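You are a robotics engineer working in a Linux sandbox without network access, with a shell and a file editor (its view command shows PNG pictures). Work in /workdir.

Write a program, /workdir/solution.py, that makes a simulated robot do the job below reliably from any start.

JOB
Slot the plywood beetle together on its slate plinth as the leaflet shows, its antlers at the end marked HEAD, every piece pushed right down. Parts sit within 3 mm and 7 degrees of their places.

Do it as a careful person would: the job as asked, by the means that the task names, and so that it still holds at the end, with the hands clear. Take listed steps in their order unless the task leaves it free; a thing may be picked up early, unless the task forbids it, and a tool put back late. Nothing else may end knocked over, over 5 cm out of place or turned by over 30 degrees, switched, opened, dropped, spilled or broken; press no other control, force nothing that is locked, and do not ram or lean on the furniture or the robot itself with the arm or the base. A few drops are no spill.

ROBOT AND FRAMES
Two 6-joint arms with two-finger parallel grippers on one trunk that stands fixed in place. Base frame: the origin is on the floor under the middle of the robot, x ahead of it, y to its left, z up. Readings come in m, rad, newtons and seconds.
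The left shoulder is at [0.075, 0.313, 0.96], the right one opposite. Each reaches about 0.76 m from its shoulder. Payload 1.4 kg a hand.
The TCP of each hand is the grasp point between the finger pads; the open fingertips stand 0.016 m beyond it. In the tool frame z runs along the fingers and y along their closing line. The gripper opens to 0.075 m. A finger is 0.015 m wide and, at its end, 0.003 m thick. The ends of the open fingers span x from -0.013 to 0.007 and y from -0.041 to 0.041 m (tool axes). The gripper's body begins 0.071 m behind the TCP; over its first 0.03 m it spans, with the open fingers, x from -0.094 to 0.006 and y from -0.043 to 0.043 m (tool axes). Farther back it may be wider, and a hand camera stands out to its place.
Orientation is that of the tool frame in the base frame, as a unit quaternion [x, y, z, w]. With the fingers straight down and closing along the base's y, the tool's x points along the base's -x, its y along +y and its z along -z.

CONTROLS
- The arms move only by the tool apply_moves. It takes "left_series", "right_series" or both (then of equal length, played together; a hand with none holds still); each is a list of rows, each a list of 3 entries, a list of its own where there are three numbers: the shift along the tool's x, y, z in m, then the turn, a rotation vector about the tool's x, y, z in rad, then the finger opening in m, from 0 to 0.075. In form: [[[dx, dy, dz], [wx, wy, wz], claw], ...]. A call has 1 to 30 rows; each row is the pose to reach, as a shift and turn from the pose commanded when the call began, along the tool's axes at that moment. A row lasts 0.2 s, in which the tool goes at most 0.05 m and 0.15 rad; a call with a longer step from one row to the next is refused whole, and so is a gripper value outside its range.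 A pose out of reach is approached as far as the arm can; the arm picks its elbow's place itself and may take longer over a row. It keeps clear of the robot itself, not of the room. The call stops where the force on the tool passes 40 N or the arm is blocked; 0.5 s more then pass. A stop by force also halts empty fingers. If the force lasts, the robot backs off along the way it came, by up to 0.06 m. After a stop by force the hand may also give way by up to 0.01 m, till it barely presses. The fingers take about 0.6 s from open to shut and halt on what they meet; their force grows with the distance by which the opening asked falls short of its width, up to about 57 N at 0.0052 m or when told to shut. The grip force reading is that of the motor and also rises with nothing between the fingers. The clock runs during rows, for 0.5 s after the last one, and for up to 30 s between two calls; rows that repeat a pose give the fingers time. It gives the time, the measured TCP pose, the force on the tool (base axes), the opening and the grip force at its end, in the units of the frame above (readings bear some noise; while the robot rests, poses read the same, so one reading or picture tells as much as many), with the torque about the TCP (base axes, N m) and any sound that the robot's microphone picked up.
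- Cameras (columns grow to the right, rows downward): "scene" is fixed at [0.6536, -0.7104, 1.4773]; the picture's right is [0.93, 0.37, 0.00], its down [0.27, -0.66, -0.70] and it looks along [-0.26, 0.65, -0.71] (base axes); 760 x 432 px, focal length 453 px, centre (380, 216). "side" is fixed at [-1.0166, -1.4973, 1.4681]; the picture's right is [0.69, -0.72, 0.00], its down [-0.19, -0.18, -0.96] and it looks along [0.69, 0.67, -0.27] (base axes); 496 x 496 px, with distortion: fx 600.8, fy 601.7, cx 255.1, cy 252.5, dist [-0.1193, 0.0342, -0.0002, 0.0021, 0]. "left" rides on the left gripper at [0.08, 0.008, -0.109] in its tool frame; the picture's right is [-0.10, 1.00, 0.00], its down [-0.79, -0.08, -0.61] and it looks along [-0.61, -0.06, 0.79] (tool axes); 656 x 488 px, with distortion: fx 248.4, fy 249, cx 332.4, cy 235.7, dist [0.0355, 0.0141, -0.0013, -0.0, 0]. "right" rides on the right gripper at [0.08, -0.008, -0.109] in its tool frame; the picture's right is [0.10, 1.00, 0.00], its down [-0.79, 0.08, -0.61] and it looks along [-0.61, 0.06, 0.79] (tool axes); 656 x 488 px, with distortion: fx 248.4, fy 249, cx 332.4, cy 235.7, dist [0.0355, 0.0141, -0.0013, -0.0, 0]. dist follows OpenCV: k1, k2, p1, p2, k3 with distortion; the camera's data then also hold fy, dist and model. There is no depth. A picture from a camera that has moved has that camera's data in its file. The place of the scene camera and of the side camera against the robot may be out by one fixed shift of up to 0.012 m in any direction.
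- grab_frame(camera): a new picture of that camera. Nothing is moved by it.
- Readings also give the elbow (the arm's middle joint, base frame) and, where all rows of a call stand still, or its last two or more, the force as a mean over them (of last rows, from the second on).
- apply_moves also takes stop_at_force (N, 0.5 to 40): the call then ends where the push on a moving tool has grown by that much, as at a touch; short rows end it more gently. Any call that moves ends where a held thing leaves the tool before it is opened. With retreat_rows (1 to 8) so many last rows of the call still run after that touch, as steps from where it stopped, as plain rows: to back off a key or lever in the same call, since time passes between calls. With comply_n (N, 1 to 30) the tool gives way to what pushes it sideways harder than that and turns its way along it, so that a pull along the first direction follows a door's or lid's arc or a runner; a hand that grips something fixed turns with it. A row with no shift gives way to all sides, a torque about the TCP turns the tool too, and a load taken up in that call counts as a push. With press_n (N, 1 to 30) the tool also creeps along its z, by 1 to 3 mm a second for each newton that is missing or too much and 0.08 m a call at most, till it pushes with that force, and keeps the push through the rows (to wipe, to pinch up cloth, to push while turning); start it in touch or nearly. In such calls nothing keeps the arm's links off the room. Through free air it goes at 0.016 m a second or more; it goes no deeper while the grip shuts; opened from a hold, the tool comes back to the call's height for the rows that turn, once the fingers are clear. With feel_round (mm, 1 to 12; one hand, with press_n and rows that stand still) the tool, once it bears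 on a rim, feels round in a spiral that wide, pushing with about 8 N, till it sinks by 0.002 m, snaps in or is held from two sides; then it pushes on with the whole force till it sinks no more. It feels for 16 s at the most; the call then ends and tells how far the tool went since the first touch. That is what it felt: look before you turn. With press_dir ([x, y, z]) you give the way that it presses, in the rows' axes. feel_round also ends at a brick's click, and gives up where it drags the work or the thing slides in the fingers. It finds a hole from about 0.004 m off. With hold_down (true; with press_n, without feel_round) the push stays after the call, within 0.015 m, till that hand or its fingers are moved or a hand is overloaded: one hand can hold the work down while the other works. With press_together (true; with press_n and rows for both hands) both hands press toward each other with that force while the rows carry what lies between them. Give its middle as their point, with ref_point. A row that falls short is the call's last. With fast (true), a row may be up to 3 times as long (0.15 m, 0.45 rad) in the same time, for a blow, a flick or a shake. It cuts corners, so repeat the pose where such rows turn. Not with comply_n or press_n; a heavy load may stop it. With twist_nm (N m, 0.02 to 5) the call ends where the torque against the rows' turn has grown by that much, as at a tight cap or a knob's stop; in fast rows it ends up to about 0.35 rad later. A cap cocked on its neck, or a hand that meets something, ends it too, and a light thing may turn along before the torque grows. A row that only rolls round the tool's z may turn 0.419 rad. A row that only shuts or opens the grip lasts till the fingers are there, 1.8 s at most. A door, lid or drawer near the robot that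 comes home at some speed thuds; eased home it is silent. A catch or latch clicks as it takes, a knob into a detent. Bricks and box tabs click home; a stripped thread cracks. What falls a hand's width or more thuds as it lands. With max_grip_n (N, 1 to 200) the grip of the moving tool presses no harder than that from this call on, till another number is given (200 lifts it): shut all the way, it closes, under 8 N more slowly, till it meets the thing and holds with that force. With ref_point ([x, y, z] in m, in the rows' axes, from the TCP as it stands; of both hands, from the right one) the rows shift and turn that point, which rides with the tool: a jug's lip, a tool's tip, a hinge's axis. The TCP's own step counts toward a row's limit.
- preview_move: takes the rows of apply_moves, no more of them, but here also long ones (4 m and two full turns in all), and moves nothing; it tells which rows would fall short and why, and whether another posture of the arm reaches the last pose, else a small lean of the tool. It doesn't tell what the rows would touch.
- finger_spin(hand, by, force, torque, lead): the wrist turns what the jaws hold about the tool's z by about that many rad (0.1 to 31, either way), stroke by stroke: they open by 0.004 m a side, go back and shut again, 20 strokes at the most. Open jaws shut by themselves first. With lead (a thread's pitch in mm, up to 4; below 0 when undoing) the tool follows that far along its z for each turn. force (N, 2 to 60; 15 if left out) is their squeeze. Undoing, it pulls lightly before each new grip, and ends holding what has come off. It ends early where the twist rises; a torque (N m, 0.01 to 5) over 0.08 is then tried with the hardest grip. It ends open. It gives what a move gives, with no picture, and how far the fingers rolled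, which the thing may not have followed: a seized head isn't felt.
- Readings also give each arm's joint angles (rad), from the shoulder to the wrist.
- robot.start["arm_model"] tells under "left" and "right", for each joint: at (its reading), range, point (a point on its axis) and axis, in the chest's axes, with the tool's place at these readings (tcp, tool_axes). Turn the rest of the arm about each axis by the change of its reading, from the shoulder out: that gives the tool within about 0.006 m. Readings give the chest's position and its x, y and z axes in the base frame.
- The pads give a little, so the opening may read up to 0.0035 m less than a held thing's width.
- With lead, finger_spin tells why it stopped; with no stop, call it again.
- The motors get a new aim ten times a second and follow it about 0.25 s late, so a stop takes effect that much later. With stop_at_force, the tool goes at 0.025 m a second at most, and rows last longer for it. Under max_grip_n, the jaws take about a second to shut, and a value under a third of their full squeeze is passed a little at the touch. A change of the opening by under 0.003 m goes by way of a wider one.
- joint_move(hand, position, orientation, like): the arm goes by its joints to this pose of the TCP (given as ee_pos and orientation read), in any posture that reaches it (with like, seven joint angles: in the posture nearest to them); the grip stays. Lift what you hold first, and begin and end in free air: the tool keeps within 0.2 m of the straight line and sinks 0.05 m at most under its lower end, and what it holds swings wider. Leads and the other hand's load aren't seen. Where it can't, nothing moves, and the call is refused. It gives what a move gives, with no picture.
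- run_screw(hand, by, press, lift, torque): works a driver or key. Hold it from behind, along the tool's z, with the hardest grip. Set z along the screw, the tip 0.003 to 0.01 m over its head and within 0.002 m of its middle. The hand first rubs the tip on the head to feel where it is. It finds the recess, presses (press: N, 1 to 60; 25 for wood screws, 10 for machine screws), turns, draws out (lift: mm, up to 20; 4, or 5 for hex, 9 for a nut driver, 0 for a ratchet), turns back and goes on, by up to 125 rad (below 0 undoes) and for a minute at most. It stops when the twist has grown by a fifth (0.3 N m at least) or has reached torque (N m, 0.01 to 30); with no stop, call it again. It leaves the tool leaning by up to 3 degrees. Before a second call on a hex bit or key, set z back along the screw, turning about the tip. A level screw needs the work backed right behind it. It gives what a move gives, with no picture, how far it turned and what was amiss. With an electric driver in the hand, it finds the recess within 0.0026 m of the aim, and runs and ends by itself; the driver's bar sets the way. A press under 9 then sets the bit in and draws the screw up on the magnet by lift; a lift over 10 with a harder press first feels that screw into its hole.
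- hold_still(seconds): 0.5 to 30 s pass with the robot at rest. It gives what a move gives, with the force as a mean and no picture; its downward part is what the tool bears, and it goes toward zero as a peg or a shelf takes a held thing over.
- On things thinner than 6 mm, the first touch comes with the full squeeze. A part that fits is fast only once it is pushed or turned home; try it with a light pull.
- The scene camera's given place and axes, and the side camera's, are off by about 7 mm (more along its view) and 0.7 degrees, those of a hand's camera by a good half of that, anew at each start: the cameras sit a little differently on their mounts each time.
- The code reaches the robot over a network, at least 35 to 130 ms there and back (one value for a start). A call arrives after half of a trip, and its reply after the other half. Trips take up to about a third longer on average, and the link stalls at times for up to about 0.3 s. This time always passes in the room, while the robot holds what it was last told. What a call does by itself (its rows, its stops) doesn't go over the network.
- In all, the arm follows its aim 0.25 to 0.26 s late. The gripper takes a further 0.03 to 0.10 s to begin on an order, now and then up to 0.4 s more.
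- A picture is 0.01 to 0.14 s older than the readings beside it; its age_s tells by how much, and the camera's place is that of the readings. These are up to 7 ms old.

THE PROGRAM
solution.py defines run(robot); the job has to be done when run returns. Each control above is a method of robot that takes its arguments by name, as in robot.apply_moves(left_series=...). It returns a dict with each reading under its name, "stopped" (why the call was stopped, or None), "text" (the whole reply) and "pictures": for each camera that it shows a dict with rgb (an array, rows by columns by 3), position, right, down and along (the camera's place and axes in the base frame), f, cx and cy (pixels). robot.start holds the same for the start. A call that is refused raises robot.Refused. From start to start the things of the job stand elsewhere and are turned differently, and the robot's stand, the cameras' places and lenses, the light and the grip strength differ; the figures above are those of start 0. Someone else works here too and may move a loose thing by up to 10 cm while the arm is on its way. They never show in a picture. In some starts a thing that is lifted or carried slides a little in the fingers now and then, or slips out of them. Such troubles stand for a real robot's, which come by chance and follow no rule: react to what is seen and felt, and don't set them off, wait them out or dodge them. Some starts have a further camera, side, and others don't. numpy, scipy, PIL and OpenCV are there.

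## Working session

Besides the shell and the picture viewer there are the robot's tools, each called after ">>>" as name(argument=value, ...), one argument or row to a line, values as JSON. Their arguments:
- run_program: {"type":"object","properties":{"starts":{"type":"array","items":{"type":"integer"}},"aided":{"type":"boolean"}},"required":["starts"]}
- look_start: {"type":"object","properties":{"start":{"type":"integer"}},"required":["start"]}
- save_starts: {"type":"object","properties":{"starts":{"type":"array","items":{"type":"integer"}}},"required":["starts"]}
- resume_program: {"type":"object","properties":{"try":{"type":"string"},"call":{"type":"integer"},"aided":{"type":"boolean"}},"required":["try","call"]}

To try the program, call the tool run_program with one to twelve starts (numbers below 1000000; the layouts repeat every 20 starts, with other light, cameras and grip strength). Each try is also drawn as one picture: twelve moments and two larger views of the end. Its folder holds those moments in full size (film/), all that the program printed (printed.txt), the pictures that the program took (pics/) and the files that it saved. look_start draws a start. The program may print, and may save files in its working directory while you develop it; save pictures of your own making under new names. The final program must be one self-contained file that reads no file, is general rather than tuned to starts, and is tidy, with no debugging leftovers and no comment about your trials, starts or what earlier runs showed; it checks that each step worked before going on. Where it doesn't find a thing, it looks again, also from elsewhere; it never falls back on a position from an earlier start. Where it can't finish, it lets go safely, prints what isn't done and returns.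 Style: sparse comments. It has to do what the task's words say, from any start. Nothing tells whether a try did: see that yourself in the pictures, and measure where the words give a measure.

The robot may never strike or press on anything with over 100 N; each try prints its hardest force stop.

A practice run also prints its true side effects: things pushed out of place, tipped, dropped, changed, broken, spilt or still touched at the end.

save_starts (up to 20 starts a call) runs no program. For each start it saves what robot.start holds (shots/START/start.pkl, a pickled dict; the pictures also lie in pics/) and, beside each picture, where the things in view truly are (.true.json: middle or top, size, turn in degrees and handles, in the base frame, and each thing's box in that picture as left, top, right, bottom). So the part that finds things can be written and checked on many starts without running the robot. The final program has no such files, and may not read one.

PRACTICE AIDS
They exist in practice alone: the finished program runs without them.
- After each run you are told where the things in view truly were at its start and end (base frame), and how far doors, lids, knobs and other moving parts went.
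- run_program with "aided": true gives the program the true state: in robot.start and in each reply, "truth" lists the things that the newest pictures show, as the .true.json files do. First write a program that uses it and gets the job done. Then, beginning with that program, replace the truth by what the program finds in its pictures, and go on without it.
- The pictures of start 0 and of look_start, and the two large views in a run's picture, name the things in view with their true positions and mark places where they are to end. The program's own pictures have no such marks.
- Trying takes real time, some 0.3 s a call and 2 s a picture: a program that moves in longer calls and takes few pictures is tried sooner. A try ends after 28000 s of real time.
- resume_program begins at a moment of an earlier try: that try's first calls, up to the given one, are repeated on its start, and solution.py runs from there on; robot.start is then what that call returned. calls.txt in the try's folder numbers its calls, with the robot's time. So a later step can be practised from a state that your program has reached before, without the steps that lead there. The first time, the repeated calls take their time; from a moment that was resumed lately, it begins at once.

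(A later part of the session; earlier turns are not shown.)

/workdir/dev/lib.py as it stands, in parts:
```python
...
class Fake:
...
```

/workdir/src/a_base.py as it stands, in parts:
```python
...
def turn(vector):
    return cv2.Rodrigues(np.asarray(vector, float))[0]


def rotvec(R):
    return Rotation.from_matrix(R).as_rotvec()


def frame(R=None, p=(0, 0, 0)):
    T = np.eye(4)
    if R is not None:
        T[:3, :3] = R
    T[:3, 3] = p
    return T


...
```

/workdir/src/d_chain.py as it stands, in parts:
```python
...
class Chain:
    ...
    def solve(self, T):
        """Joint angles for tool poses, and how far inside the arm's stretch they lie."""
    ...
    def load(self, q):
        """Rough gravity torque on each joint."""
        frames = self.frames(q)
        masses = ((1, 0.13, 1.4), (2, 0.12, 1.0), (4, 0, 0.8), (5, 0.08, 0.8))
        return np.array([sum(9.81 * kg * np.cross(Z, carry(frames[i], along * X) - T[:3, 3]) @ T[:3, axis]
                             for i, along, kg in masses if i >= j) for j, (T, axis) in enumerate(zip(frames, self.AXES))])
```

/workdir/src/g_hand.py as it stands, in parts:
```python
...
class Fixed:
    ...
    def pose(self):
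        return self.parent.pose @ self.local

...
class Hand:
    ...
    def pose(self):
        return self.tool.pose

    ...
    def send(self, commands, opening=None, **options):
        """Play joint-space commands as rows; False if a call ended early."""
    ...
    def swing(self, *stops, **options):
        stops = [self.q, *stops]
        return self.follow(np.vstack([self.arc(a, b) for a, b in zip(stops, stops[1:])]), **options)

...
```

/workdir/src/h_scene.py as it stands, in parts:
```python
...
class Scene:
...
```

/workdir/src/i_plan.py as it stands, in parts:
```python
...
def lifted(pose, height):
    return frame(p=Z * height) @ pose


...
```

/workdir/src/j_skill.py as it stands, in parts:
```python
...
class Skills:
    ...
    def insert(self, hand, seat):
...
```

View /workdir/pics/a.png

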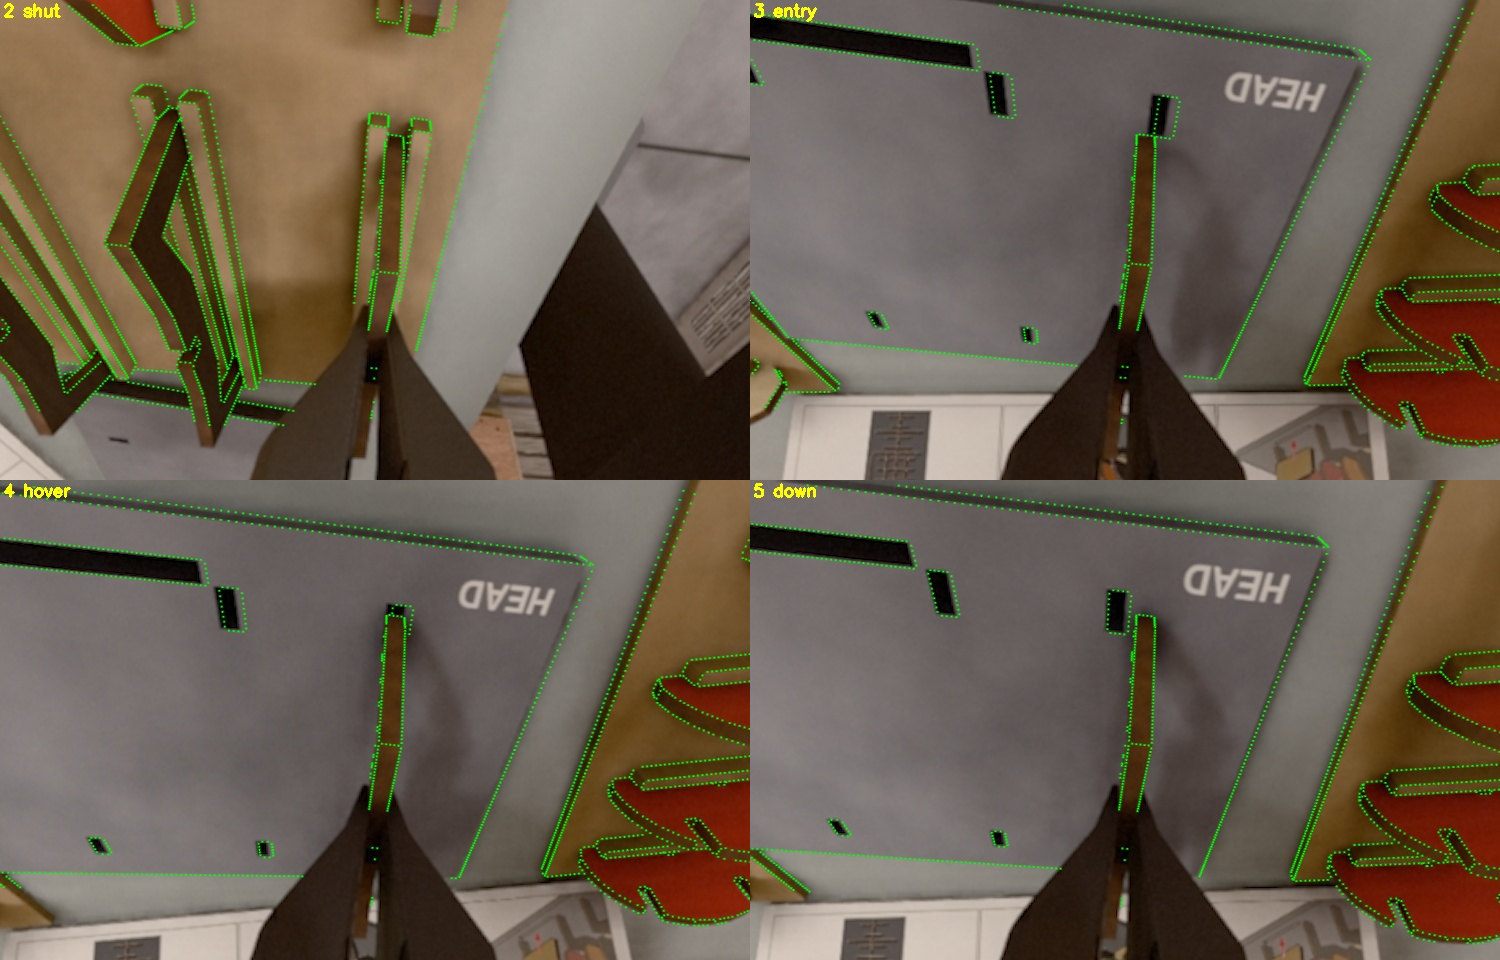

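View /workdir/runs/011_start23/film.png

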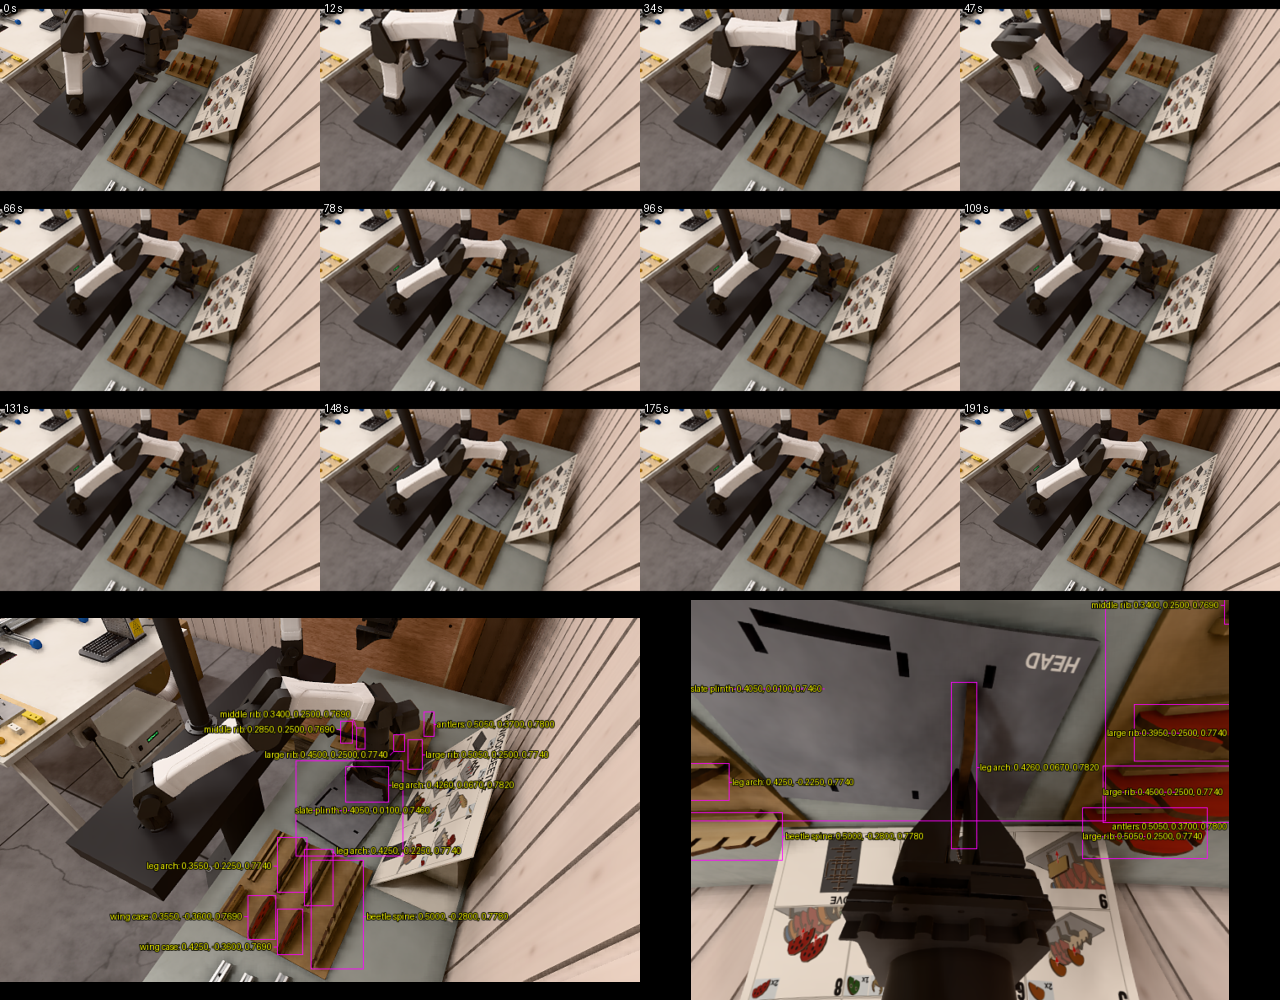

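```bash
cd /workdir; cat > solution.py <<'EOF'
import sys; sys.path.insert(0,'/workdir/dev')
from lib import *
def run(robot):
    K=Skills(robot);h=K.hands[1];rng=np.random.default_rng(1);L=[]
    T=frame(DOWN,(0.43,0.0,0.88));q0=h.chain.solve(T)[0]
    h.swing(h.chain.solve(frame(DOWN,(0.4,-0.2,0.96)))[0],q0,rest=1)
    up=h.chain.solve(lifted(T,0.012))[0]-q0
    def go(tag,cmds,goal):
        b=h.q.copy();t=time.time();h.send(cmds);L.append((tag,b,np.array(cmds),goal,h.q.copy(),time.time()-t))
    b=up.copy();b[0]=0.01;b[4]=0.015;b[5]=0.015
    s=np.sign(b);b=s*np.maximum(np.abs(b),[.008,.015,.015,.015,.015,.015])
    print(up/MM,b/MM)
    for n in (1,4):
        for k in range(10):
            q=q0+rng.normal(size=6)*0.002
            go('ramp%d'%n,[q+b+s*FRICTION]*2+[q+b*(1-(i+1)/n)-s*FRICTION for i in range(n)]+[q-s*FRICTION],q)
    for hold in (1,2):
        for k in range(6):
            q=q0+rng.normal(size=6)*0.003
            go('dither%d'%hold,[q+FRICTION*a*(-1)**i for i,a in enumerate(np.linspace(3.5,0.5,12)) for _ in range(hold)]+[q],q)
    for a in (1.5,2,2.5,3,4):
        for sg in (1,1,-1,-1):
            q=h.q.copy()
            go('pulse%.1f'%a,[q,q+sg*a*FRICTION,q],q)
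    pickle.dump(L,open('log.pkl','wb'))
EOF
```

```text
(no output)
```

>>> run_program(
  starts=[43,44],
)

```text
start 43: the program ran to its end; ended at 55 s after 53 calls; force stops 0; side effects: none; picture: runs/012_start43/film.png
truly, at the start (base frame, m): slate plinth middle [0.405, 0.01, 0.746], turned -100.0 degrees; leg arch middle [0.285, -0.225, 0.774], turned -90.0 degrees; leg arch middle [0.355, -0.225, 0.774], turned -90.0 degrees; leg arch middle [0.425, -0.225, 0.774], turned -90.0 degrees; beetle spine middle [0.5, -0.28, 0.778], turned -90.0 degrees; antlers middle [0.505, 0.37, 0.78], turned -90.0 degrees; head piece middle [0.31, 0.37, 0.765], turned -90.0 degrees; neck shield middle [0.44, 0.37, 0.768], turned -90.0 degrees; middle rib middle [0.285, 0.25, 0.769], turned -90.0 degrees; large rib middle [0.395, 0.25, 0.774], turned -90.0 degrees; large rib middle [0.45, 0.25, 0.774], turned -90.0 degrees; large rib middle [0.505, 0.25, 0.774], turned -90.0 degrees; middle rib middle [0.34, 0.25, 0.769], turned -90.0 degrees; tail rib middle [0.375, 0.37, 0.765], turned -90.0 degrees; wing case middle [0.355, -0.36, 0.769], turned -90.0 degrees; wing case middle [0.425, -0.36, 0.769], turned -90.0 degrees
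truly, at the end (base frame, m): slate plinth middle [0.405, 0.01, 0.746], turned -100.0 degrees; leg arch middle [0.285, -0.225, 0.774], turned -90.0 degrees; leg arch middle [0.355, -0.225, 0.774], turned -90.0 degrees; leg arch middle [0.425, -0.225, 0.774], turned -90.0 degrees; beetle spine middle [0.5, -0.28, 0.778], turned -90.0 degrees; antlers middle [0.505, 0.37, 0.78], turned -90.0 degrees; head piece middle [0.31, 0.37, 0.765], turned -90.0 degrees; neck shield middle [0.44, 0.37, 0.768], turned -90.0 degrees; middle rib middle [0.285, 0.25, 0.769], turned -90.0 degrees; large rib middle [0.395, 0.25, 0.774], turned -90.0 degrees; large rib middle [0.45, 0.25, 0.774], turned -90.0 degrees; large rib middle [0.505, 0.25, 0.774], turned -90.0 degrees; middle rib middle [0.34, 0.25, 0.769], turned -90.0 degrees; tail rib middle [0.375, 0.37, 0.765], turned -90.0 degrees; wing case middle [0.355, -0.36, 0.769], turned -90.0 degrees; wing case middle [0.425, -0.36, 0.769], turned -90.0 degrees
[  0.   -21.91   0.    21.91   0.     0.  ] [ 10.   -21.91   0.    21.91  15.    15.  ]

start 44: the program ran to its end; ended at 56 s after 53 calls; force stops 0; side effects: none; picture: runs/012_start44/film.png
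truly, at the start (base frame, m): slate plinth middle [0.319, 0.029, 0.746], turned 70.0 degrees; leg arch middle [0.235, -0.225, 0.774], turned -90.0 degrees; leg arch middle [0.305, -0.225, 0.774], turned -90.0 degrees; leg arch middle [0.375, -0.225, 0.774], turned -90.0 degrees; beetle spine middle [0.45, -0.28, 0.778], turned -90.0 degrees; antlers middle [0.455, 0.37, 0.78], turned -90.0 degrees; head piece middle [0.26, 0.37, 0.765], turned -90.0 degrees; neck shield middle [0.39, 0.37, 0.768], turned -90.0 degrees; middle rib middle [0.235, 0.25, 0.769], turned -90.0 degrees; large rib middle [0.345, 0.25, 0.774], turned -90.0 degrees; large rib middle [0.4, 0.25, 0.774], turned -90.0 degrees; large rib middle [0.455, 0.25, 0.774], turned -90.0 degrees; middle rib middle [0.29, 0.25, 0.769], turned -90.0 degrees; tail rib middle [0.325, 0.37, 0.765], turned -90.0 degrees; wing case middle [0.305, -0.36, 0.769], turned -90.0 degrees; wing case middle [0.375, -0.36, 0.769], turned -90.0 degrees
truly, at the end (base frame, m): slate plinth middle [0.319, 0.029, 0.746], turned 70.0 degrees; leg arch middle [0.235, -0.225, 0.774], turned -90.0 degrees; leg arch middle [0.305, -0.225, 0.774], turned -90.0 degrees; leg arch middle [0.375, -0.225, 0.774], turned -90.0 degrees; beetle spine middle [0.45, -0.28, 0.778], turned -90.0 degrees; antlers middle [0.455, 0.37, 0.78], turned -90.0 degrees; head piece middle [0.26, 0.37, 0.765], turned -90.0 degrees; neck shield middle [0.39, 0.37, 0.768], turned -90.0 degrees; middle rib middle [0.235, 0.25, 0.769], turned -90.0 degrees; large rib middle [0.345, 0.25, 0.774], turned -90.0 degrees; large rib middle [0.4, 0.25, 0.774], turned -90.0 degrees; large rib middle [0.455, 0.25, 0.774], turned -90.0 degrees; middle rib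 middle [0.29, 0.25, 0.769], turned -90.0 degrees; tail rib middle [0.325, 0.37, 0.765], turned -90.0 degrees; wing case middle [0.305, -0.36, 0.769], turned -90.0 degrees; wing case middle [0.375, -0.36, 0.769], turned -90.0 degrees
[  0.   -21.93   0.    21.93   0.     0.  ] [ 10.   -21.93   0.    21.93  15.    15.  ]
```

```bash
cd /workdir; cat > dev/p1.py <<'EOF'
from lib import *
for r in sys.argv[1:]:
    L=pickle.load(open(f'/workdir/runs/{r}/log.pkl','rb'));print(r,'mean call',np.mean([l[5] for l in L]))
    for tag in dict.fromkeys(l[0] for l in L):
        M=[l for l in L if l[0]==tag];E=np.array([l[4]-l[3] for l in M])/MM
        with np.printoptions(precision=1):
            if tag.startswith('pulse'): print(tag,*E)
            else: print(tag,'mean',E.mean(0),'sd',E.std(0))
            if tag=='ramp4' or tag=='ramp1': print(E.T)
EOF
cd dev; python p1.py 012_start43 012_start44
```

```text
012_start43 mean call 0.7669394795711224
ramp1 mean [   9.7 -172.5  311.7 -169.6   15.2   16.8] sd [ 2.8 33.1 43.8 12.5  8.   6.5]
[[   3.7   10.9    9.9   11.6   14.3    6.4   10.4   11.     9.6    8.8]
 [-119.1 -110.2 -149.  -179.5 -172.6 -190.3 -199.5 -198.1 -205.1 -202.1]
 [ 244.1  224.2  280.9  325.4  314.5  337.4  348.1  343.8  349.2  349. ]
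 [-199.1 -183.7 -174.6 -168.4 -156.  -168.9 -161.9 -159.3 -161.4 -163. ]
 [  -1.7    9.9   10.6   12.3   15.3   13.1   20.5   20.7   23.7   27.7]
 [   3.5   11.1   13.3   14.2   14.6   17.5   22.8   24.1   24.    23.3]]
ramp4 mean [  11.6 -206.   347.6 -162.1   22.    21. ] sd [1.4 2.2 4.3 1.6 1.7 2.4]
[[  10.4   11.6   12.1   11.     9.7   10.3   13.3   13.3   10.4   13.8]
 [-204.8 -211.1 -207.3 -203.  -206.8 -202.9 -205.8 -207.1 -205.5 -205.8]
 [ 352.8  344.9  340.   345.1  351.3  352.8  347.2  341.9  350.   350.1]
 [-160.8 -163.4 -163.3 -161.5 -162.9 -158.1 -162.1 -162.2 -163.2 -163.9]
 [  24.8   21.9   23.1   24.5   20.3   19.1   21.7   22.2   20.4   22.1]
 [  23.7   23.1   21.7   21.3   18.7   24.7   17.5   22.3   18.4   18.8]]
dither1 mean [  13.6 -146.7  364.  -167.9   22.7   21.5] sd [ 3.8 17.7 10.3  3.1  3.   2.8]
dither2 mean [  14.  -129.7  364.9 -166.1   20.4   19.2] sd [ 1.8  1.5 14.9  3.4  2.6  2.9]
pulse1.5 [ -1.7   3.2 -22.3   1.5   6.8   2.2] [  0.1   3.1 -31.   -7.4   3.6   4.5] [ -1.7   1.6 -37.4 -10.9   2.3   1.1] [ -0.6  15.7 -31.5   3.    0.4  -0.3]
pulse2.0 [ -0.4  16.4 -51.6 -12.9   3.8   4.6] [  0.6   6.7 -26.9 -23.6   4.3   5.8] [ -0.8  11.2 -57.9 -26.3   0.    0.9] [ -3.1  31.3 -62.5  52.9   1.7  -1.5]
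pulse2.5 [  0.6  36.3 -60.3  -0.9   8.   12. ] [  1.1 -33.3  70.3 -26.    8.1   3.5] [  2.9 -44.2 135.9   6.6  -2.9  -2.4] [  1.9 -25.9  79.8  25.8  -1.8  -0.5]
pulse3.0 [ 1.5 -7.3 62.8 18.3  9.2  3. ] [  5.  -31.9 109.6   6.   10.6   7.5] [  2.  -36.2  93.4  13.    2.   -0.8] [  1.4 -38.8 100.6   9.8  -2.3  -0.9]
pulse4.0 [ -0.7 -22.5  61.8   1.2   1.   -0.3] [ 7.4 -0.3 14.   1.4 12.7  8.7] [  0.4 -26.3  -7.1  -1.3   1.    1.7] [ -1.2 -19.7 -12.1  -0.8   0.6  -8. ]
012_start44 mean call 0.7989888878969046
ramp1 mean [   9.3 -143.8  258.9 -123.4   13.5   16.6] sd [ 4.  23.2 21.9  6.5  8.6 10.3]
[[   2.     8.7    9.1    9.4   13.5    7.7   15.1   14.5    4.5    9. ]
 [-103.5 -117.  -133.4 -156.4 -156.4 -178.7 -164.9 -167.7 -129.9 -130. ]
 [ 232.1  243.6  255.4  275.6  277.3  296.1  270.2  272.3  223.4  242.8]
 [-133.1 -124.6 -123.  -125.7 -119.2 -133.  -112.6 -114.4 -126.1 -122.2]
 [  -5.4    0.7   11.5   14.2   17.2   17.9   22.4   18.7   15.1   22.6]
 [   7.8   14.5   18.2   21.9   23.7   24.8   27.5   27.5   -5.1    5.4]]
ramp4 mean [   9.7 -155.   263.2 -124.2   16.4   16.5] sd [ 3.2 23.6 28.8  8.1  7.   4.9]
[[  10.7   10.6    3.4    5.4    8.8   12.    14.7   10.9    8.6   12.3]
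 [-165.4 -165.8 -114.  -118.5 -136.3 -144.7 -167.9 -180.6 -178.8 -177.6]
 [ 282.4  262.2  212.1  220.9  257.   238.8  280.7  290.9  294.8  291.9]
 [-131.6 -109.1 -114.2 -127.  -126.3 -113.4 -130.3 -130.5 -130.3 -129.5]
 [  20.9   19.6    4.     8.3    9.9   10.7   24.1   22.6   21.2   22.9]
 [   7.9   15.8   12.8    9.6   15.7   22.4   18.9   23.8   18.5   19.2]]
dither1 mean [  14.7 -103.5  298.8 -120.6   24.2   21.9] sd [ 3.  15.5  5.4  4.8  5.4  2.8]
dither2 mean [  17.8  -94.   319.4 -132.6   26.3   26.9] sd [2.2 2.7 3.8 4.1 2.1 2.6]
pulse1.5 [ -1.5  15.  -33.6  22.2   5.3   4.2] [ -1.   -7.4  27.5 -14.8   6.6   2.6] [ -0.1   6.3 -16.6   6.3   2.   -0.1] [ 0.4 -4.   1.2 -7.4  0.   2.6]
pulse2.0 [ -0.   12.  -14.5   8.4   2.2   3.7] [ -0.3  -2.6  22.9 -18.    7.    3.3] [  0.4  -0.  -13.7   5.2   1.   -1.4] [  2.1   7.5 -19.8   3.5  -1.7  -1.6]
pulse2.5 [ -0.6   7.9  26.5 -13.8   6.2   6.7] [ -1.3  17.6 -22.1  19.3   7.    7.9] [ -0.5  -8.1   7.6 -10.7   1.3  -2.2] [ -1.9  -6.4  18.7 -16.6  -1.1  -1.7]
pulse3.0 [ -0.9  22.2 -35.2  24.3  11.7   6.1] [-0.1 -3.9 16.6 -7.5  9.6  5.1] [  0.8  13.2 -23.8   6.3  -0.9  -0.9] [ -0.9 -13.3  12.9 -13.9  -1.4  -4.2]
pulse4.0 [  4.   25.1 -42.2  21.6   7.4  11.5] [ 2.4  5.9  9.7 -4.1  7.9 11.4] [-3.6 -7.5 10.4 -9.7 -1.1 -5.2] [ -0.7 -12.   14.8  -6.9  -1.2  -4.4]
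```

```bash
cd /workdir; cat > solution.py <<'EOF'
import sys; sys.path.insert(0,'/workdir/dev')
from lib import *
def run(robot):
    K=Skills(robot);h=K.hands[1];rng=np.random.default_rng(1);L=[]
    h.swing(h.chain.solve(frame(DOWN,(0.36,-0.2,0.94)))[0])
    for P,p in enumerate([(0.44,-0.02,0.84),(0.36,-0.1,0.85)]):
        T=frame(DOWN,p);q0=h.chain.solve(T)[0]
        h.swing(q0,rest=1)
        up=h.chain.solve(lifted(T,0.012))[0]-q0
        def go(tag,cmds,goal):
            b=h.q.copy();t=time.time();h.send(cmds);L.append(('%s@%d'%(tag,P),b,np.array(cmds),goal,h.q.copy(),time.time()-t))
        b=up.copy();b[0]=0.01;b[4]=0.015;b[5]=0.015
        s=np.sign(b);b=s*np.maximum(np.abs(b),[.008,.015,.015,.015,.015,.015])
        print(q0,up/MM,b/MM)
        for n in (1,4):
            for k in range(10):
                q=q0+rng.normal(size=6)*0.002
                go('ramp%d'%n,[q+b+s*FRICTION]*2+[q+b*(1-(i+1)/n)-s*FRICTION for i in range(n)]+[q-s*FRICTION],q)
        for hold in (1,2):
            for k in range(6):
                q=q0+rng.normal(size=6)*0.003
                go('dither%d'%hold,[q+FRICTION*a*(-1)**i for i,a in enumerate(np.linspace(3.5,0.5,12)) for _ in range(hold)]+[q],q)
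        if P: break
        for a in (1.5,2,2.5,3,4):
            for sg in (1,1,-1,-1):
                q=h.q.copy()
                go('pulse%.1f'%a,[q,q+sg*a*FRICTION,q],q)
    pickle.dump(L,open('log.pkl','wb'))
EOF
cd dev; python -c "
from lib import *
S=Scene(Fake(3));h=S.hands[1]
for p in [(0.44,-0.02,0.84),(0.44,-0.02,0.852),(0.36,-0.1,0.85),(0.36,-0.2,0.94)]: print(h.chain.solve(frame(DOWN,p)))
print(h.chain.upper,h.chain.fore,h.chain.link,h.chain.wrist,h.chain.root,h.chain.out,h.chain.limits)
"
```

```text
(array([ 0.58, -0.47,  0.46,  1.58,  0.  ,  0.58]), np.float64(0.013462666368984633))
(array([ 0.58, -0.46,  0.4 ,  1.63,  0.  ,  0.58]), np.float64(0.010459067302417191))
(array([ 0.53, -1.  ,  1.37,  1.2 ,  0.  ,  0.53]), np.float64(0.11643860623312247))
(array([ 0.28, -1.23,  1.35,  1.46,  0.  ,  0.28]), np.float64(0.11254742462035194))
0.2640149427589279 0.2522073948162504 0.07403196045532494 [-0.04 -0.   -0.17] [ 0.06 -0.3   0.96] 0.01999724981091151 [[-2.58  3.02]
 [-3.11  0.49]
 [ 0.03  2.81]
 [-1.3   1.78]
 [-1.54  1.54]
 [-2.06  2.06]]
```

>>> run_program(
  starts=[43,44],
)

```text
start 43: the program ran to its end; ended at 223 s after 87 calls; force stops 0; side effects: none; picture: runs/013_start43/film.png
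truly, at the start (base frame, m): slate plinth middle [0.405, 0.01, 0.746], turned -100.0 degrees; leg arch middle [0.285, -0.225, 0.774], turned -90.0 degrees; leg arch middle [0.355, -0.225, 0.774], turned -90.0 degrees; leg arch middle [0.425, -0.225, 0.774], turned -90.0 degrees; beetle spine middle [0.5, -0.28, 0.778], turned -90.0 degrees; antlers middle [0.505, 0.37, 0.78], turned -90.0 degrees; head piece middle [0.31, 0.37, 0.765], turned -90.0 degrees; neck shield middle [0.44, 0.37, 0.768], turned -90.0 degrees; middle rib middle [0.285, 0.25, 0.769], turned -90.0 degrees; large rib middle [0.395, 0.25, 0.774], turned -90.0 degrees; large rib middle [0.45, 0.25, 0.774], turned -90.0 degrees; large rib middle [0.505, 0.25, 0.774], turned -90.0 degrees; middle rib middle [0.34, 0.25, 0.769], turned -90.0 degrees; tail rib middle [0.375, 0.37, 0.765], turned -90.0 degrees; wing case middle [0.355, -0.36, 0.769], turned -90.0 degrees; wing case middle [0.425, -0.36, 0.769], turned -90.0 degrees
truly, at the end (base frame, m): slate plinth middle [0.405, 0.01, 0.746], turned -100.0 degrees; leg arch middle [0.285, -0.225, 0.774], turned -90.0 degrees; leg arch middle [0.355, -0.225, 0.774], turned -90.0 degrees; leg arch middle [0.425, -0.225, 0.774], turned -90.0 degrees; beetle spine middle [0.5, -0.28, 0.778], turned -90.0 degrees; antlers middle [0.505, 0.37, 0.78], turned -90.0 degrees; head piece middle [0.31, 0.37, 0.765], turned -90.0 degrees; neck shield middle [0.44, 0.37, 0.768], turned -90.0 degrees; middle rib middle [0.285, 0.25, 0.769], turned -90.0 degrees; large rib middle [0.395, 0.25, 0.774], turned -90.0 degrees; large rib middle [0.45, 0.25, 0.774], turned -90.0 degrees; large rib middle [0.505, 0.25, 0.774], turned -90.0 degrees; middle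 rib middle [0.34, 0.25, 0.769], turned -90.0 degrees; tail rib middle [0.375, 0.37, 0.765], turned -90.0 degrees; wing case middle [0.355, -0.36, 0.769], turned -90.0 degrees; wing case middle [0.425, -0.36, 0.769], turned -90.0 degrees
[ 0.58 -0.46  0.46  1.58  0.    0.58] [  0.     3.64 -54.66  51.02   0.     0.  ] [ 10.    15.   -54.66  51.02  15.    15.  ]
[ 0.53 -1.    1.37  1.2   0.    0.53] [  0.   -15.99 -25.14  41.13   0.     0.  ] [ 10.   -15.99 -25.14  41.13  15.    15.  ]

start 44: the program ran to its end; ended at 221 s after 87 calls; force stops 0; side effects: none; picture: runs/013_start44/film.png
truly, at the start (base frame, m): slate plinth middle [0.319, 0.029, 0.746], turned 70.0 degrees; leg arch middle [0.235, -0.225, 0.774], turned -90.0 degrees; leg arch middle [0.305, -0.225, 0.774], turned -90.0 degrees; leg arch middle [0.375, -0.225, 0.774], turned -90.0 degrees; beetle spine middle [0.45, -0.28, 0.778], turned -90.0 degrees; antlers middle [0.455, 0.37, 0.78], turned -90.0 degrees; head piece middle [0.26, 0.37, 0.765], turned -90.0 degrees; neck shield middle [0.39, 0.37, 0.768], turned -90.0 degrees; middle rib middle [0.235, 0.25, 0.769], turned -90.0 degrees; large rib middle [0.345, 0.25, 0.774], turned -90.0 degrees; large rib middle [0.4, 0.25, 0.774], turned -90.0 degrees; large rib middle [0.455, 0.25, 0.774], turned -90.0 degrees; middle rib middle [0.29, 0.25, 0.769], turned -90.0 degrees; tail rib middle [0.325, 0.37, 0.765], turned -90.0 degrees; wing case middle [0.305, -0.36, 0.769], turned -90.0 degrees; wing case middle [0.375, -0.36, 0.769], turned -90.0 degrees
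truly, at the end (base frame, m): slate plinth middle [0.319, 0.029, 0.746], turned 70.0 degrees; leg arch middle [0.235, -0.225, 0.774], turned -90.0 degrees; leg arch middle [0.305, -0.225, 0.774], turned -90.0 degrees; leg arch middle [0.375, -0.225, 0.774], turned -90.0 degrees; beetle spine middle [0.45, -0.28, 0.778], turned -90.0 degrees; antlers middle [0.455, 0.37, 0.78], turned -90.0 degrees; head piece middle [0.26, 0.37, 0.765], turned -90.0 degrees; neck shield middle [0.39, 0.37, 0.768], turned -90.0 degrees; middle rib middle [0.235, 0.25, 0.769], turned -90.0 degrees; large rib middle [0.345, 0.25, 0.774], turned -90.0 degrees; large rib middle [0.4, 0.25, 0.774], turned -90.0 degrees; large rib middle [0.455, 0.25, 0.774], turned -90.0 degrees; middle rib middle [0.29, 0.25, 0.769], turned -90.0 degrees; tail rib middle [0.325, 0.37, 0.765], turned -90.0 degrees; wing case middle [0.305, -0.36, 0.769], turned -90.0 degrees; wing case middle [0.375, -0.36, 0.769], turned -90.0 degrees
[ 0.58 -0.47  0.46  1.58  0.    0.58] [  0.     3.19 -53.78  50.59   0.     0.  ] [ 10.    15.   -53.78  50.59  15.    15.  ]
[ 0.53 -1.    1.37  1.2   0.    0.53] [  0.   -16.04 -25.1   41.14   0.     0.  ] [ 10.   -16.04 -25.1   41.14  15.    15.  ]
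```

```bash
cd /workdir; cd dev; python p1.py 013_start43 013_start44
```

```text
013_start43 mean call 1.7579988269578843
ramp1@0 mean [ 1.8  7.6  2.2  0.9 -1.6  2.2] sd [ 1.5  5.8 16.3  8.4  1.6  2.3]
ramp4@0 mean [-0.4  4.   2.2  2.9  0.7  1.8] sd [ 1.3  4.7 10.5  7.2  1.7  1.5]
dither1@0 mean [-1.   5.6 -7.6  3.2 -0.   1.5] sd [ 1.5  6.9 12.8  5.7  1.5  1.5]
dither2@0 mean [-0.9  4.2  4.9 -3.6 -0.1  1.1] sd [1.  6.5 6.1 3.6 2.1 1.8]
pulse1.5@0 [  1.6  10.1 -28.2  13.7  -0.5   3.6] [ -1.6   5.1 -20.1  11.2   2.2  -1.6] [ -0.9   9.9 -39.2  19.9  -3.8   1.1] [-0.3 -6.5 -0.5 -3.6 -2.2 -0.3]
pulse2.0@0 [-2.2  7.1  6.7  1.2  2.7  1.9] [ 0.1  6.  -6.  10.5  2.2  4.1] [  0.1  -2.8 -14.2   6.4  -2.2  -3.9] [ -0.2   1.1 -25.    6.1  -2.1  -0.3]
pulse2.5@0 [-0.  21.4 -2.  11.6  3.8  4. ] [-1.4  5.2 15.  -0.3  6.1  2.5] [ -1.2 -10.1 -10.9  -2.3  -1.1  -3.1] [ -2.1  -0.8 -15.2   4.9  -4.9  -4.1]
pulse3.0@0 [-1.3 16.6 -6.5 14.3  6.5  2.6] [  1.3  12.9 -35.   19.9   3.4   7.3] [ -1.3  -9.1  28.7 -16.3  -5.   -3.3] [-0.  -6.4  1.  -6.2 -7.7 -2. ]
pulse4.0@0 [-0.4  7.2 27.7 -7.8  6.   5.5] [ 2.7  9.2  2.2 -0.3  5.1  2.5] [ -6.9  -6.   -5.7  -9.3  -4.6 -10.8] [ -9.3 -12.6 -10.3   0.1  -5.3  -7.3]
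ramp1@1 mean [ 1.4 -0.9  0.3 -4.7  0.4  1. ] sd [1.2 2.3 6.6 5.8 1.7 2.8]
ramp4@1 mean [-2.5  1.9  2.4 -0.1  1.6 -0.4] sd [1.2 2.6 2.5 1.6 1.8 2.7]
dither1@1 mean [-0.8  3.3 -1.5  1.7  0.2  1. ] sd [1.4 3.4 3.4 1.8 0.9 1.9]
dither2@1 mean [-0.3  0.5  2.6 -0.8 -0.4  0.9] sd [0.8 1.2 4.4 4.5 1.2 1. ]
013_start44 mean call 1.7711913245064872
ramp1@0 mean [ 0.2  0.6 10.3 -4.3  0.2  0.4] sd [ 0.9  4.  11.1  7.1  2.   2.6]
ramp4@0 mean [-0.1  0.2  6.6 -0.8  1.   1.3] sd [ 0.8  4.2 10.4  7.5  1.9  2.1]
dither1@0 mean [-1.1 -0.9 10.  -3.4  0.5 -0.3] sd [1.1 4.1 6.6 5.3 1.5 1.7]
dither2@0 mean [-0.8 -0.1  5.9 -3.5 -0.9  1.2] sd [1.1 4.  4.8 3.4 1.6 2. ]
pulse1.5@0 [-2.8  0.9 -2.2  4.6  2.2  1.2] [ -1.    6.1 -12.7  15.5   1.1   5. ] [  0.2  -6.6   9.  -10.1  -2.8   0.2] [ 0.2 -1.1  2.  -6.9 -1.7  0.2]
pulse2.0@0 [-0.5  2.   2.7 -0.8  5.   3.6] [0.4 7.  5.2 5.5 2.3 4.4] [ -1.8  -7.2   6.9 -13.   -1.7  -3.7] [ 1.  -1.3  0.7 -7.2 -2.8 -1. ]
pulse2.5@0 [ 1.7  7.1 -0.6  9.   5.6  1.6] [-2.2 -1.7 17.9 -5.1  5.   3.7] [-0.7 -3.6 -3.3  3.  -5.  -0.6] [-2.1  0.1 -5.4  3.  -3.9 -4. ]
pulse3.0@0 [-0.6  4.6 10.1 -0.3  7.2  3.3] [ 1.9  7.2 11.   1.7  6.2  3.6] [-0.9 -3.8  2.7 -8.3 -4.1 -6.7] [ -1.2 -13.6   6.8  -9.8  -3.9  -3. ]
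pulse4.0@0 [ 1.4 21.9 -1.7 13.1  7.8  3.1] [-0.2 10.8  6.5  2.6  6.2  3.5] [ -3.6 -16.5   8.2  -9.9  -5.2  -3.3] [ -4.4 -12.   -5.3   3.5  -4.6  -4.2]
ramp1@1 mean [ 0.4 -4.4  1.3 -2.3  1.7  0.2] sd [1.2 2.2 2.8 2.  2.6 1.5]
ramp4@1 mean [-2.1 -0.1  3.   1.   4.4 -0.1] sd [1.5 2.2 2.2 2.1 2.8 1.4]
dither1@1 mean [-0.1 -1.6  6.4 -3.5  1.3  1.3] sd [1.2 2.  3.5 1.3 1.4 1.9]
dither2@1 mean [-0.1  0.6  2.5  0.4 -0.5  0.7] sd [0.6 1.3 1.9 1.7 1.4 1.7]
```

```bash
cd /workdir; cat > dev/p1.py <<'EOF'
from lib import *
ch=Scene(Fake(3)).hands[1].chain
print(Fake(3).start['right_orientation'],Fake(3).start['right_ee_pos'],Fake(3).start['right_joint angles'])
def tip(q):
    T=ch.pose(q)@frame(p=0.045*Z);return T
def err(a,b):
    A,B=tip(a),tip(b);R=turn(-Z*b[0])
    return np.r_[R@(A[:3,3]-B[:3,3]),R@rotvec(A[:3,:3]@B[:3,:3].T)]/MM
for r in sys.argv[1:]:
    L=pickle.load(open(f'/workdir/runs/{r}/log.pkl','rb'));print(r,'mean call',np.mean([l[5] for l in L]))
    for tag in dict.fromkeys(l[0] for l in L):
        M=[l for l in L if l[0]==tag];E=np.array([err(l[4],l[3]) for l in M])
        with np.printoptions(precision=1):
            if tag.startswith('pulse'): print(tag,*E[:,:3])
            else: print(tag,'mean',E.mean(0),'sd',E.std(0))
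EOF
cd dev; python p1.py 013_start43 013_start44
```

```text
[-0.003, 1.0, 0.005, 0.0] [0.3178, -0.0999, 0.977] [0.581, 0.344, 0.0, 1.433, 1.36, 1.562, 0.576]
013_start43 mean call 1.7579988269578843
ramp1@0 mean [-2.2  0.6 -3.9 -1.6 10.7 -0.4] sd [1.7 0.7 2.1 1.6 5.  1.8]
ramp4@0 mean [-2.1 -0.  -2.2  0.6  9.1 -2.2] sd [0.7 0.7 2.  1.7 2.1 2. ]
dither1@0 mean [ 0.3 -0.4 -0.8 -0.   1.2 -2.5] sd [1.6 0.8 1.8 1.5 5.7 0.7]
dither2@0 mean [-1.  -0.4 -3.1 -0.1  5.5 -2. ] sd [1.1 0.6 2.1 2.1 5.4 1.1]
pulse1.5@0 [2.4 0.8 2. ] [ 1.6 -0.3  2.5] [ 3.5 -1.2  4.6] [ 2.2 -0.6  2.9]
pulse2.0@0 [-3.2 -0.4 -4.6] [-2.3  0.7 -1. ] [ 2.3 -0.6  4.5] [ 4.7 -0.6  5.1]
pulse2.5@0 [-6.   0.9 -8.9] [-4.7  0.7 -5.4] [ 5.1 -0.9  6.8] [ 2.7 -2.2  3.7]
pulse3.0@0 [-4.9  0.8 -5.5] [1.5 1.6 2.4] [-1.4 -1.8 -2.7] [ 2.5 -1.7  2.3]
pulse4.0@0 [-6.2  1.3 -9.3] [-2.1  2.4 -4.5] [ 5.1 -4.7  3.4] [ 4.8 -5.8  7.8]
ramp1@1 mean [ 1.4  0.6  0.1  0.4 -5.3  0.4] sd [0.9 0.5 1.2 1.7 3.  2.2]
ramp4@1 mean [-1.1 -0.6 -1.1  1.6  4.2 -2.1] sd [0.5 0.6 0.7 1.8 1.9 2.4]
dither1@1 mean [-0.4 -0.2 -0.8  0.2  3.4 -1.7] sd [1.  0.4 0.7 0.9 2.2 2.3]
dither2@1 mean [-0.8 -0.2 -0.7 -0.4  2.2 -1.2] sd [1.4 0.3 1.  1.2 4.1 0.7]
013_start44 mean call 1.7711913245064872
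ramp1@0 mean [-1.8  0.1 -2.6  0.2  6.6 -0.2] sd [0.9 0.6 1.6 2.  2.9 2.6]
ramp4@0 mean [-1.7  0.2 -1.5  1.   6.  -1.4] sd [0.4 0.5 1.  1.9 1.8 2.6]
dither1@0 mean [-1.7 -0.4 -1.9  0.5  5.7 -0.8] sd [0.2 0.4 1.  1.5 2.5 1. ]
dither2@0 mean [-0.6 -0.6 -1.4 -0.9  2.4 -2. ] sd [0.5 0.3 1.8 1.6 3.1 2. ]
pulse1.5@0 [-0.8 -0.8  0.3] [-1.7 -0.1  0.6] [ 1.4 -0.5  0.6] [ 1.6 -0.2 -0.2]
pulse2.0@0 [-0.8  1.  -1.4] [-4.1  0.8 -4. ] [ 2.9 -1.3  1.2] [ 2.  -0.1  0.1]
pulse2.5@0 [-3.6  2.  -2.6] [-3.3  0.1 -3.1] [ 0.7 -1.4  2.3] [ 0.6 -1.9  1.1]
pulse3.0@0 [-3.5  1.4 -4. ] [-5.   2.3 -5.2] [ 2.1 -1.5  0.6] [ 3.1 -1.5  4.1]
pulse4.0@0 [-7.1  2.4 -8.4] [-4.6  1.4 -5.6] [ 3.4 -2.9  4.8] [ 2.8 -3.1  6.4]
ramp1@1 mean [ 0.8  0.5  1.2  1.7 -5.4  0.2] sd [0.4 0.5 0.4 2.6 1.7 1.3]
ramp4@1 mean [-1.4  0.2 -0.4  4.4  3.9 -2.1] sd [0.5 0.5 0.7 2.8 2.6 2.1]
dither1@1 mean [-1.1  0.3 -0.8  1.3  1.3 -1.4] sd [1.  0.5 0.4 1.4 2.7 2.4]
dither2@1 mean [-1.1 -0.1 -0.7 -0.5  3.4 -0.9] sd [0.8 0.2 0.5 1.4 2.2 1.4]
```

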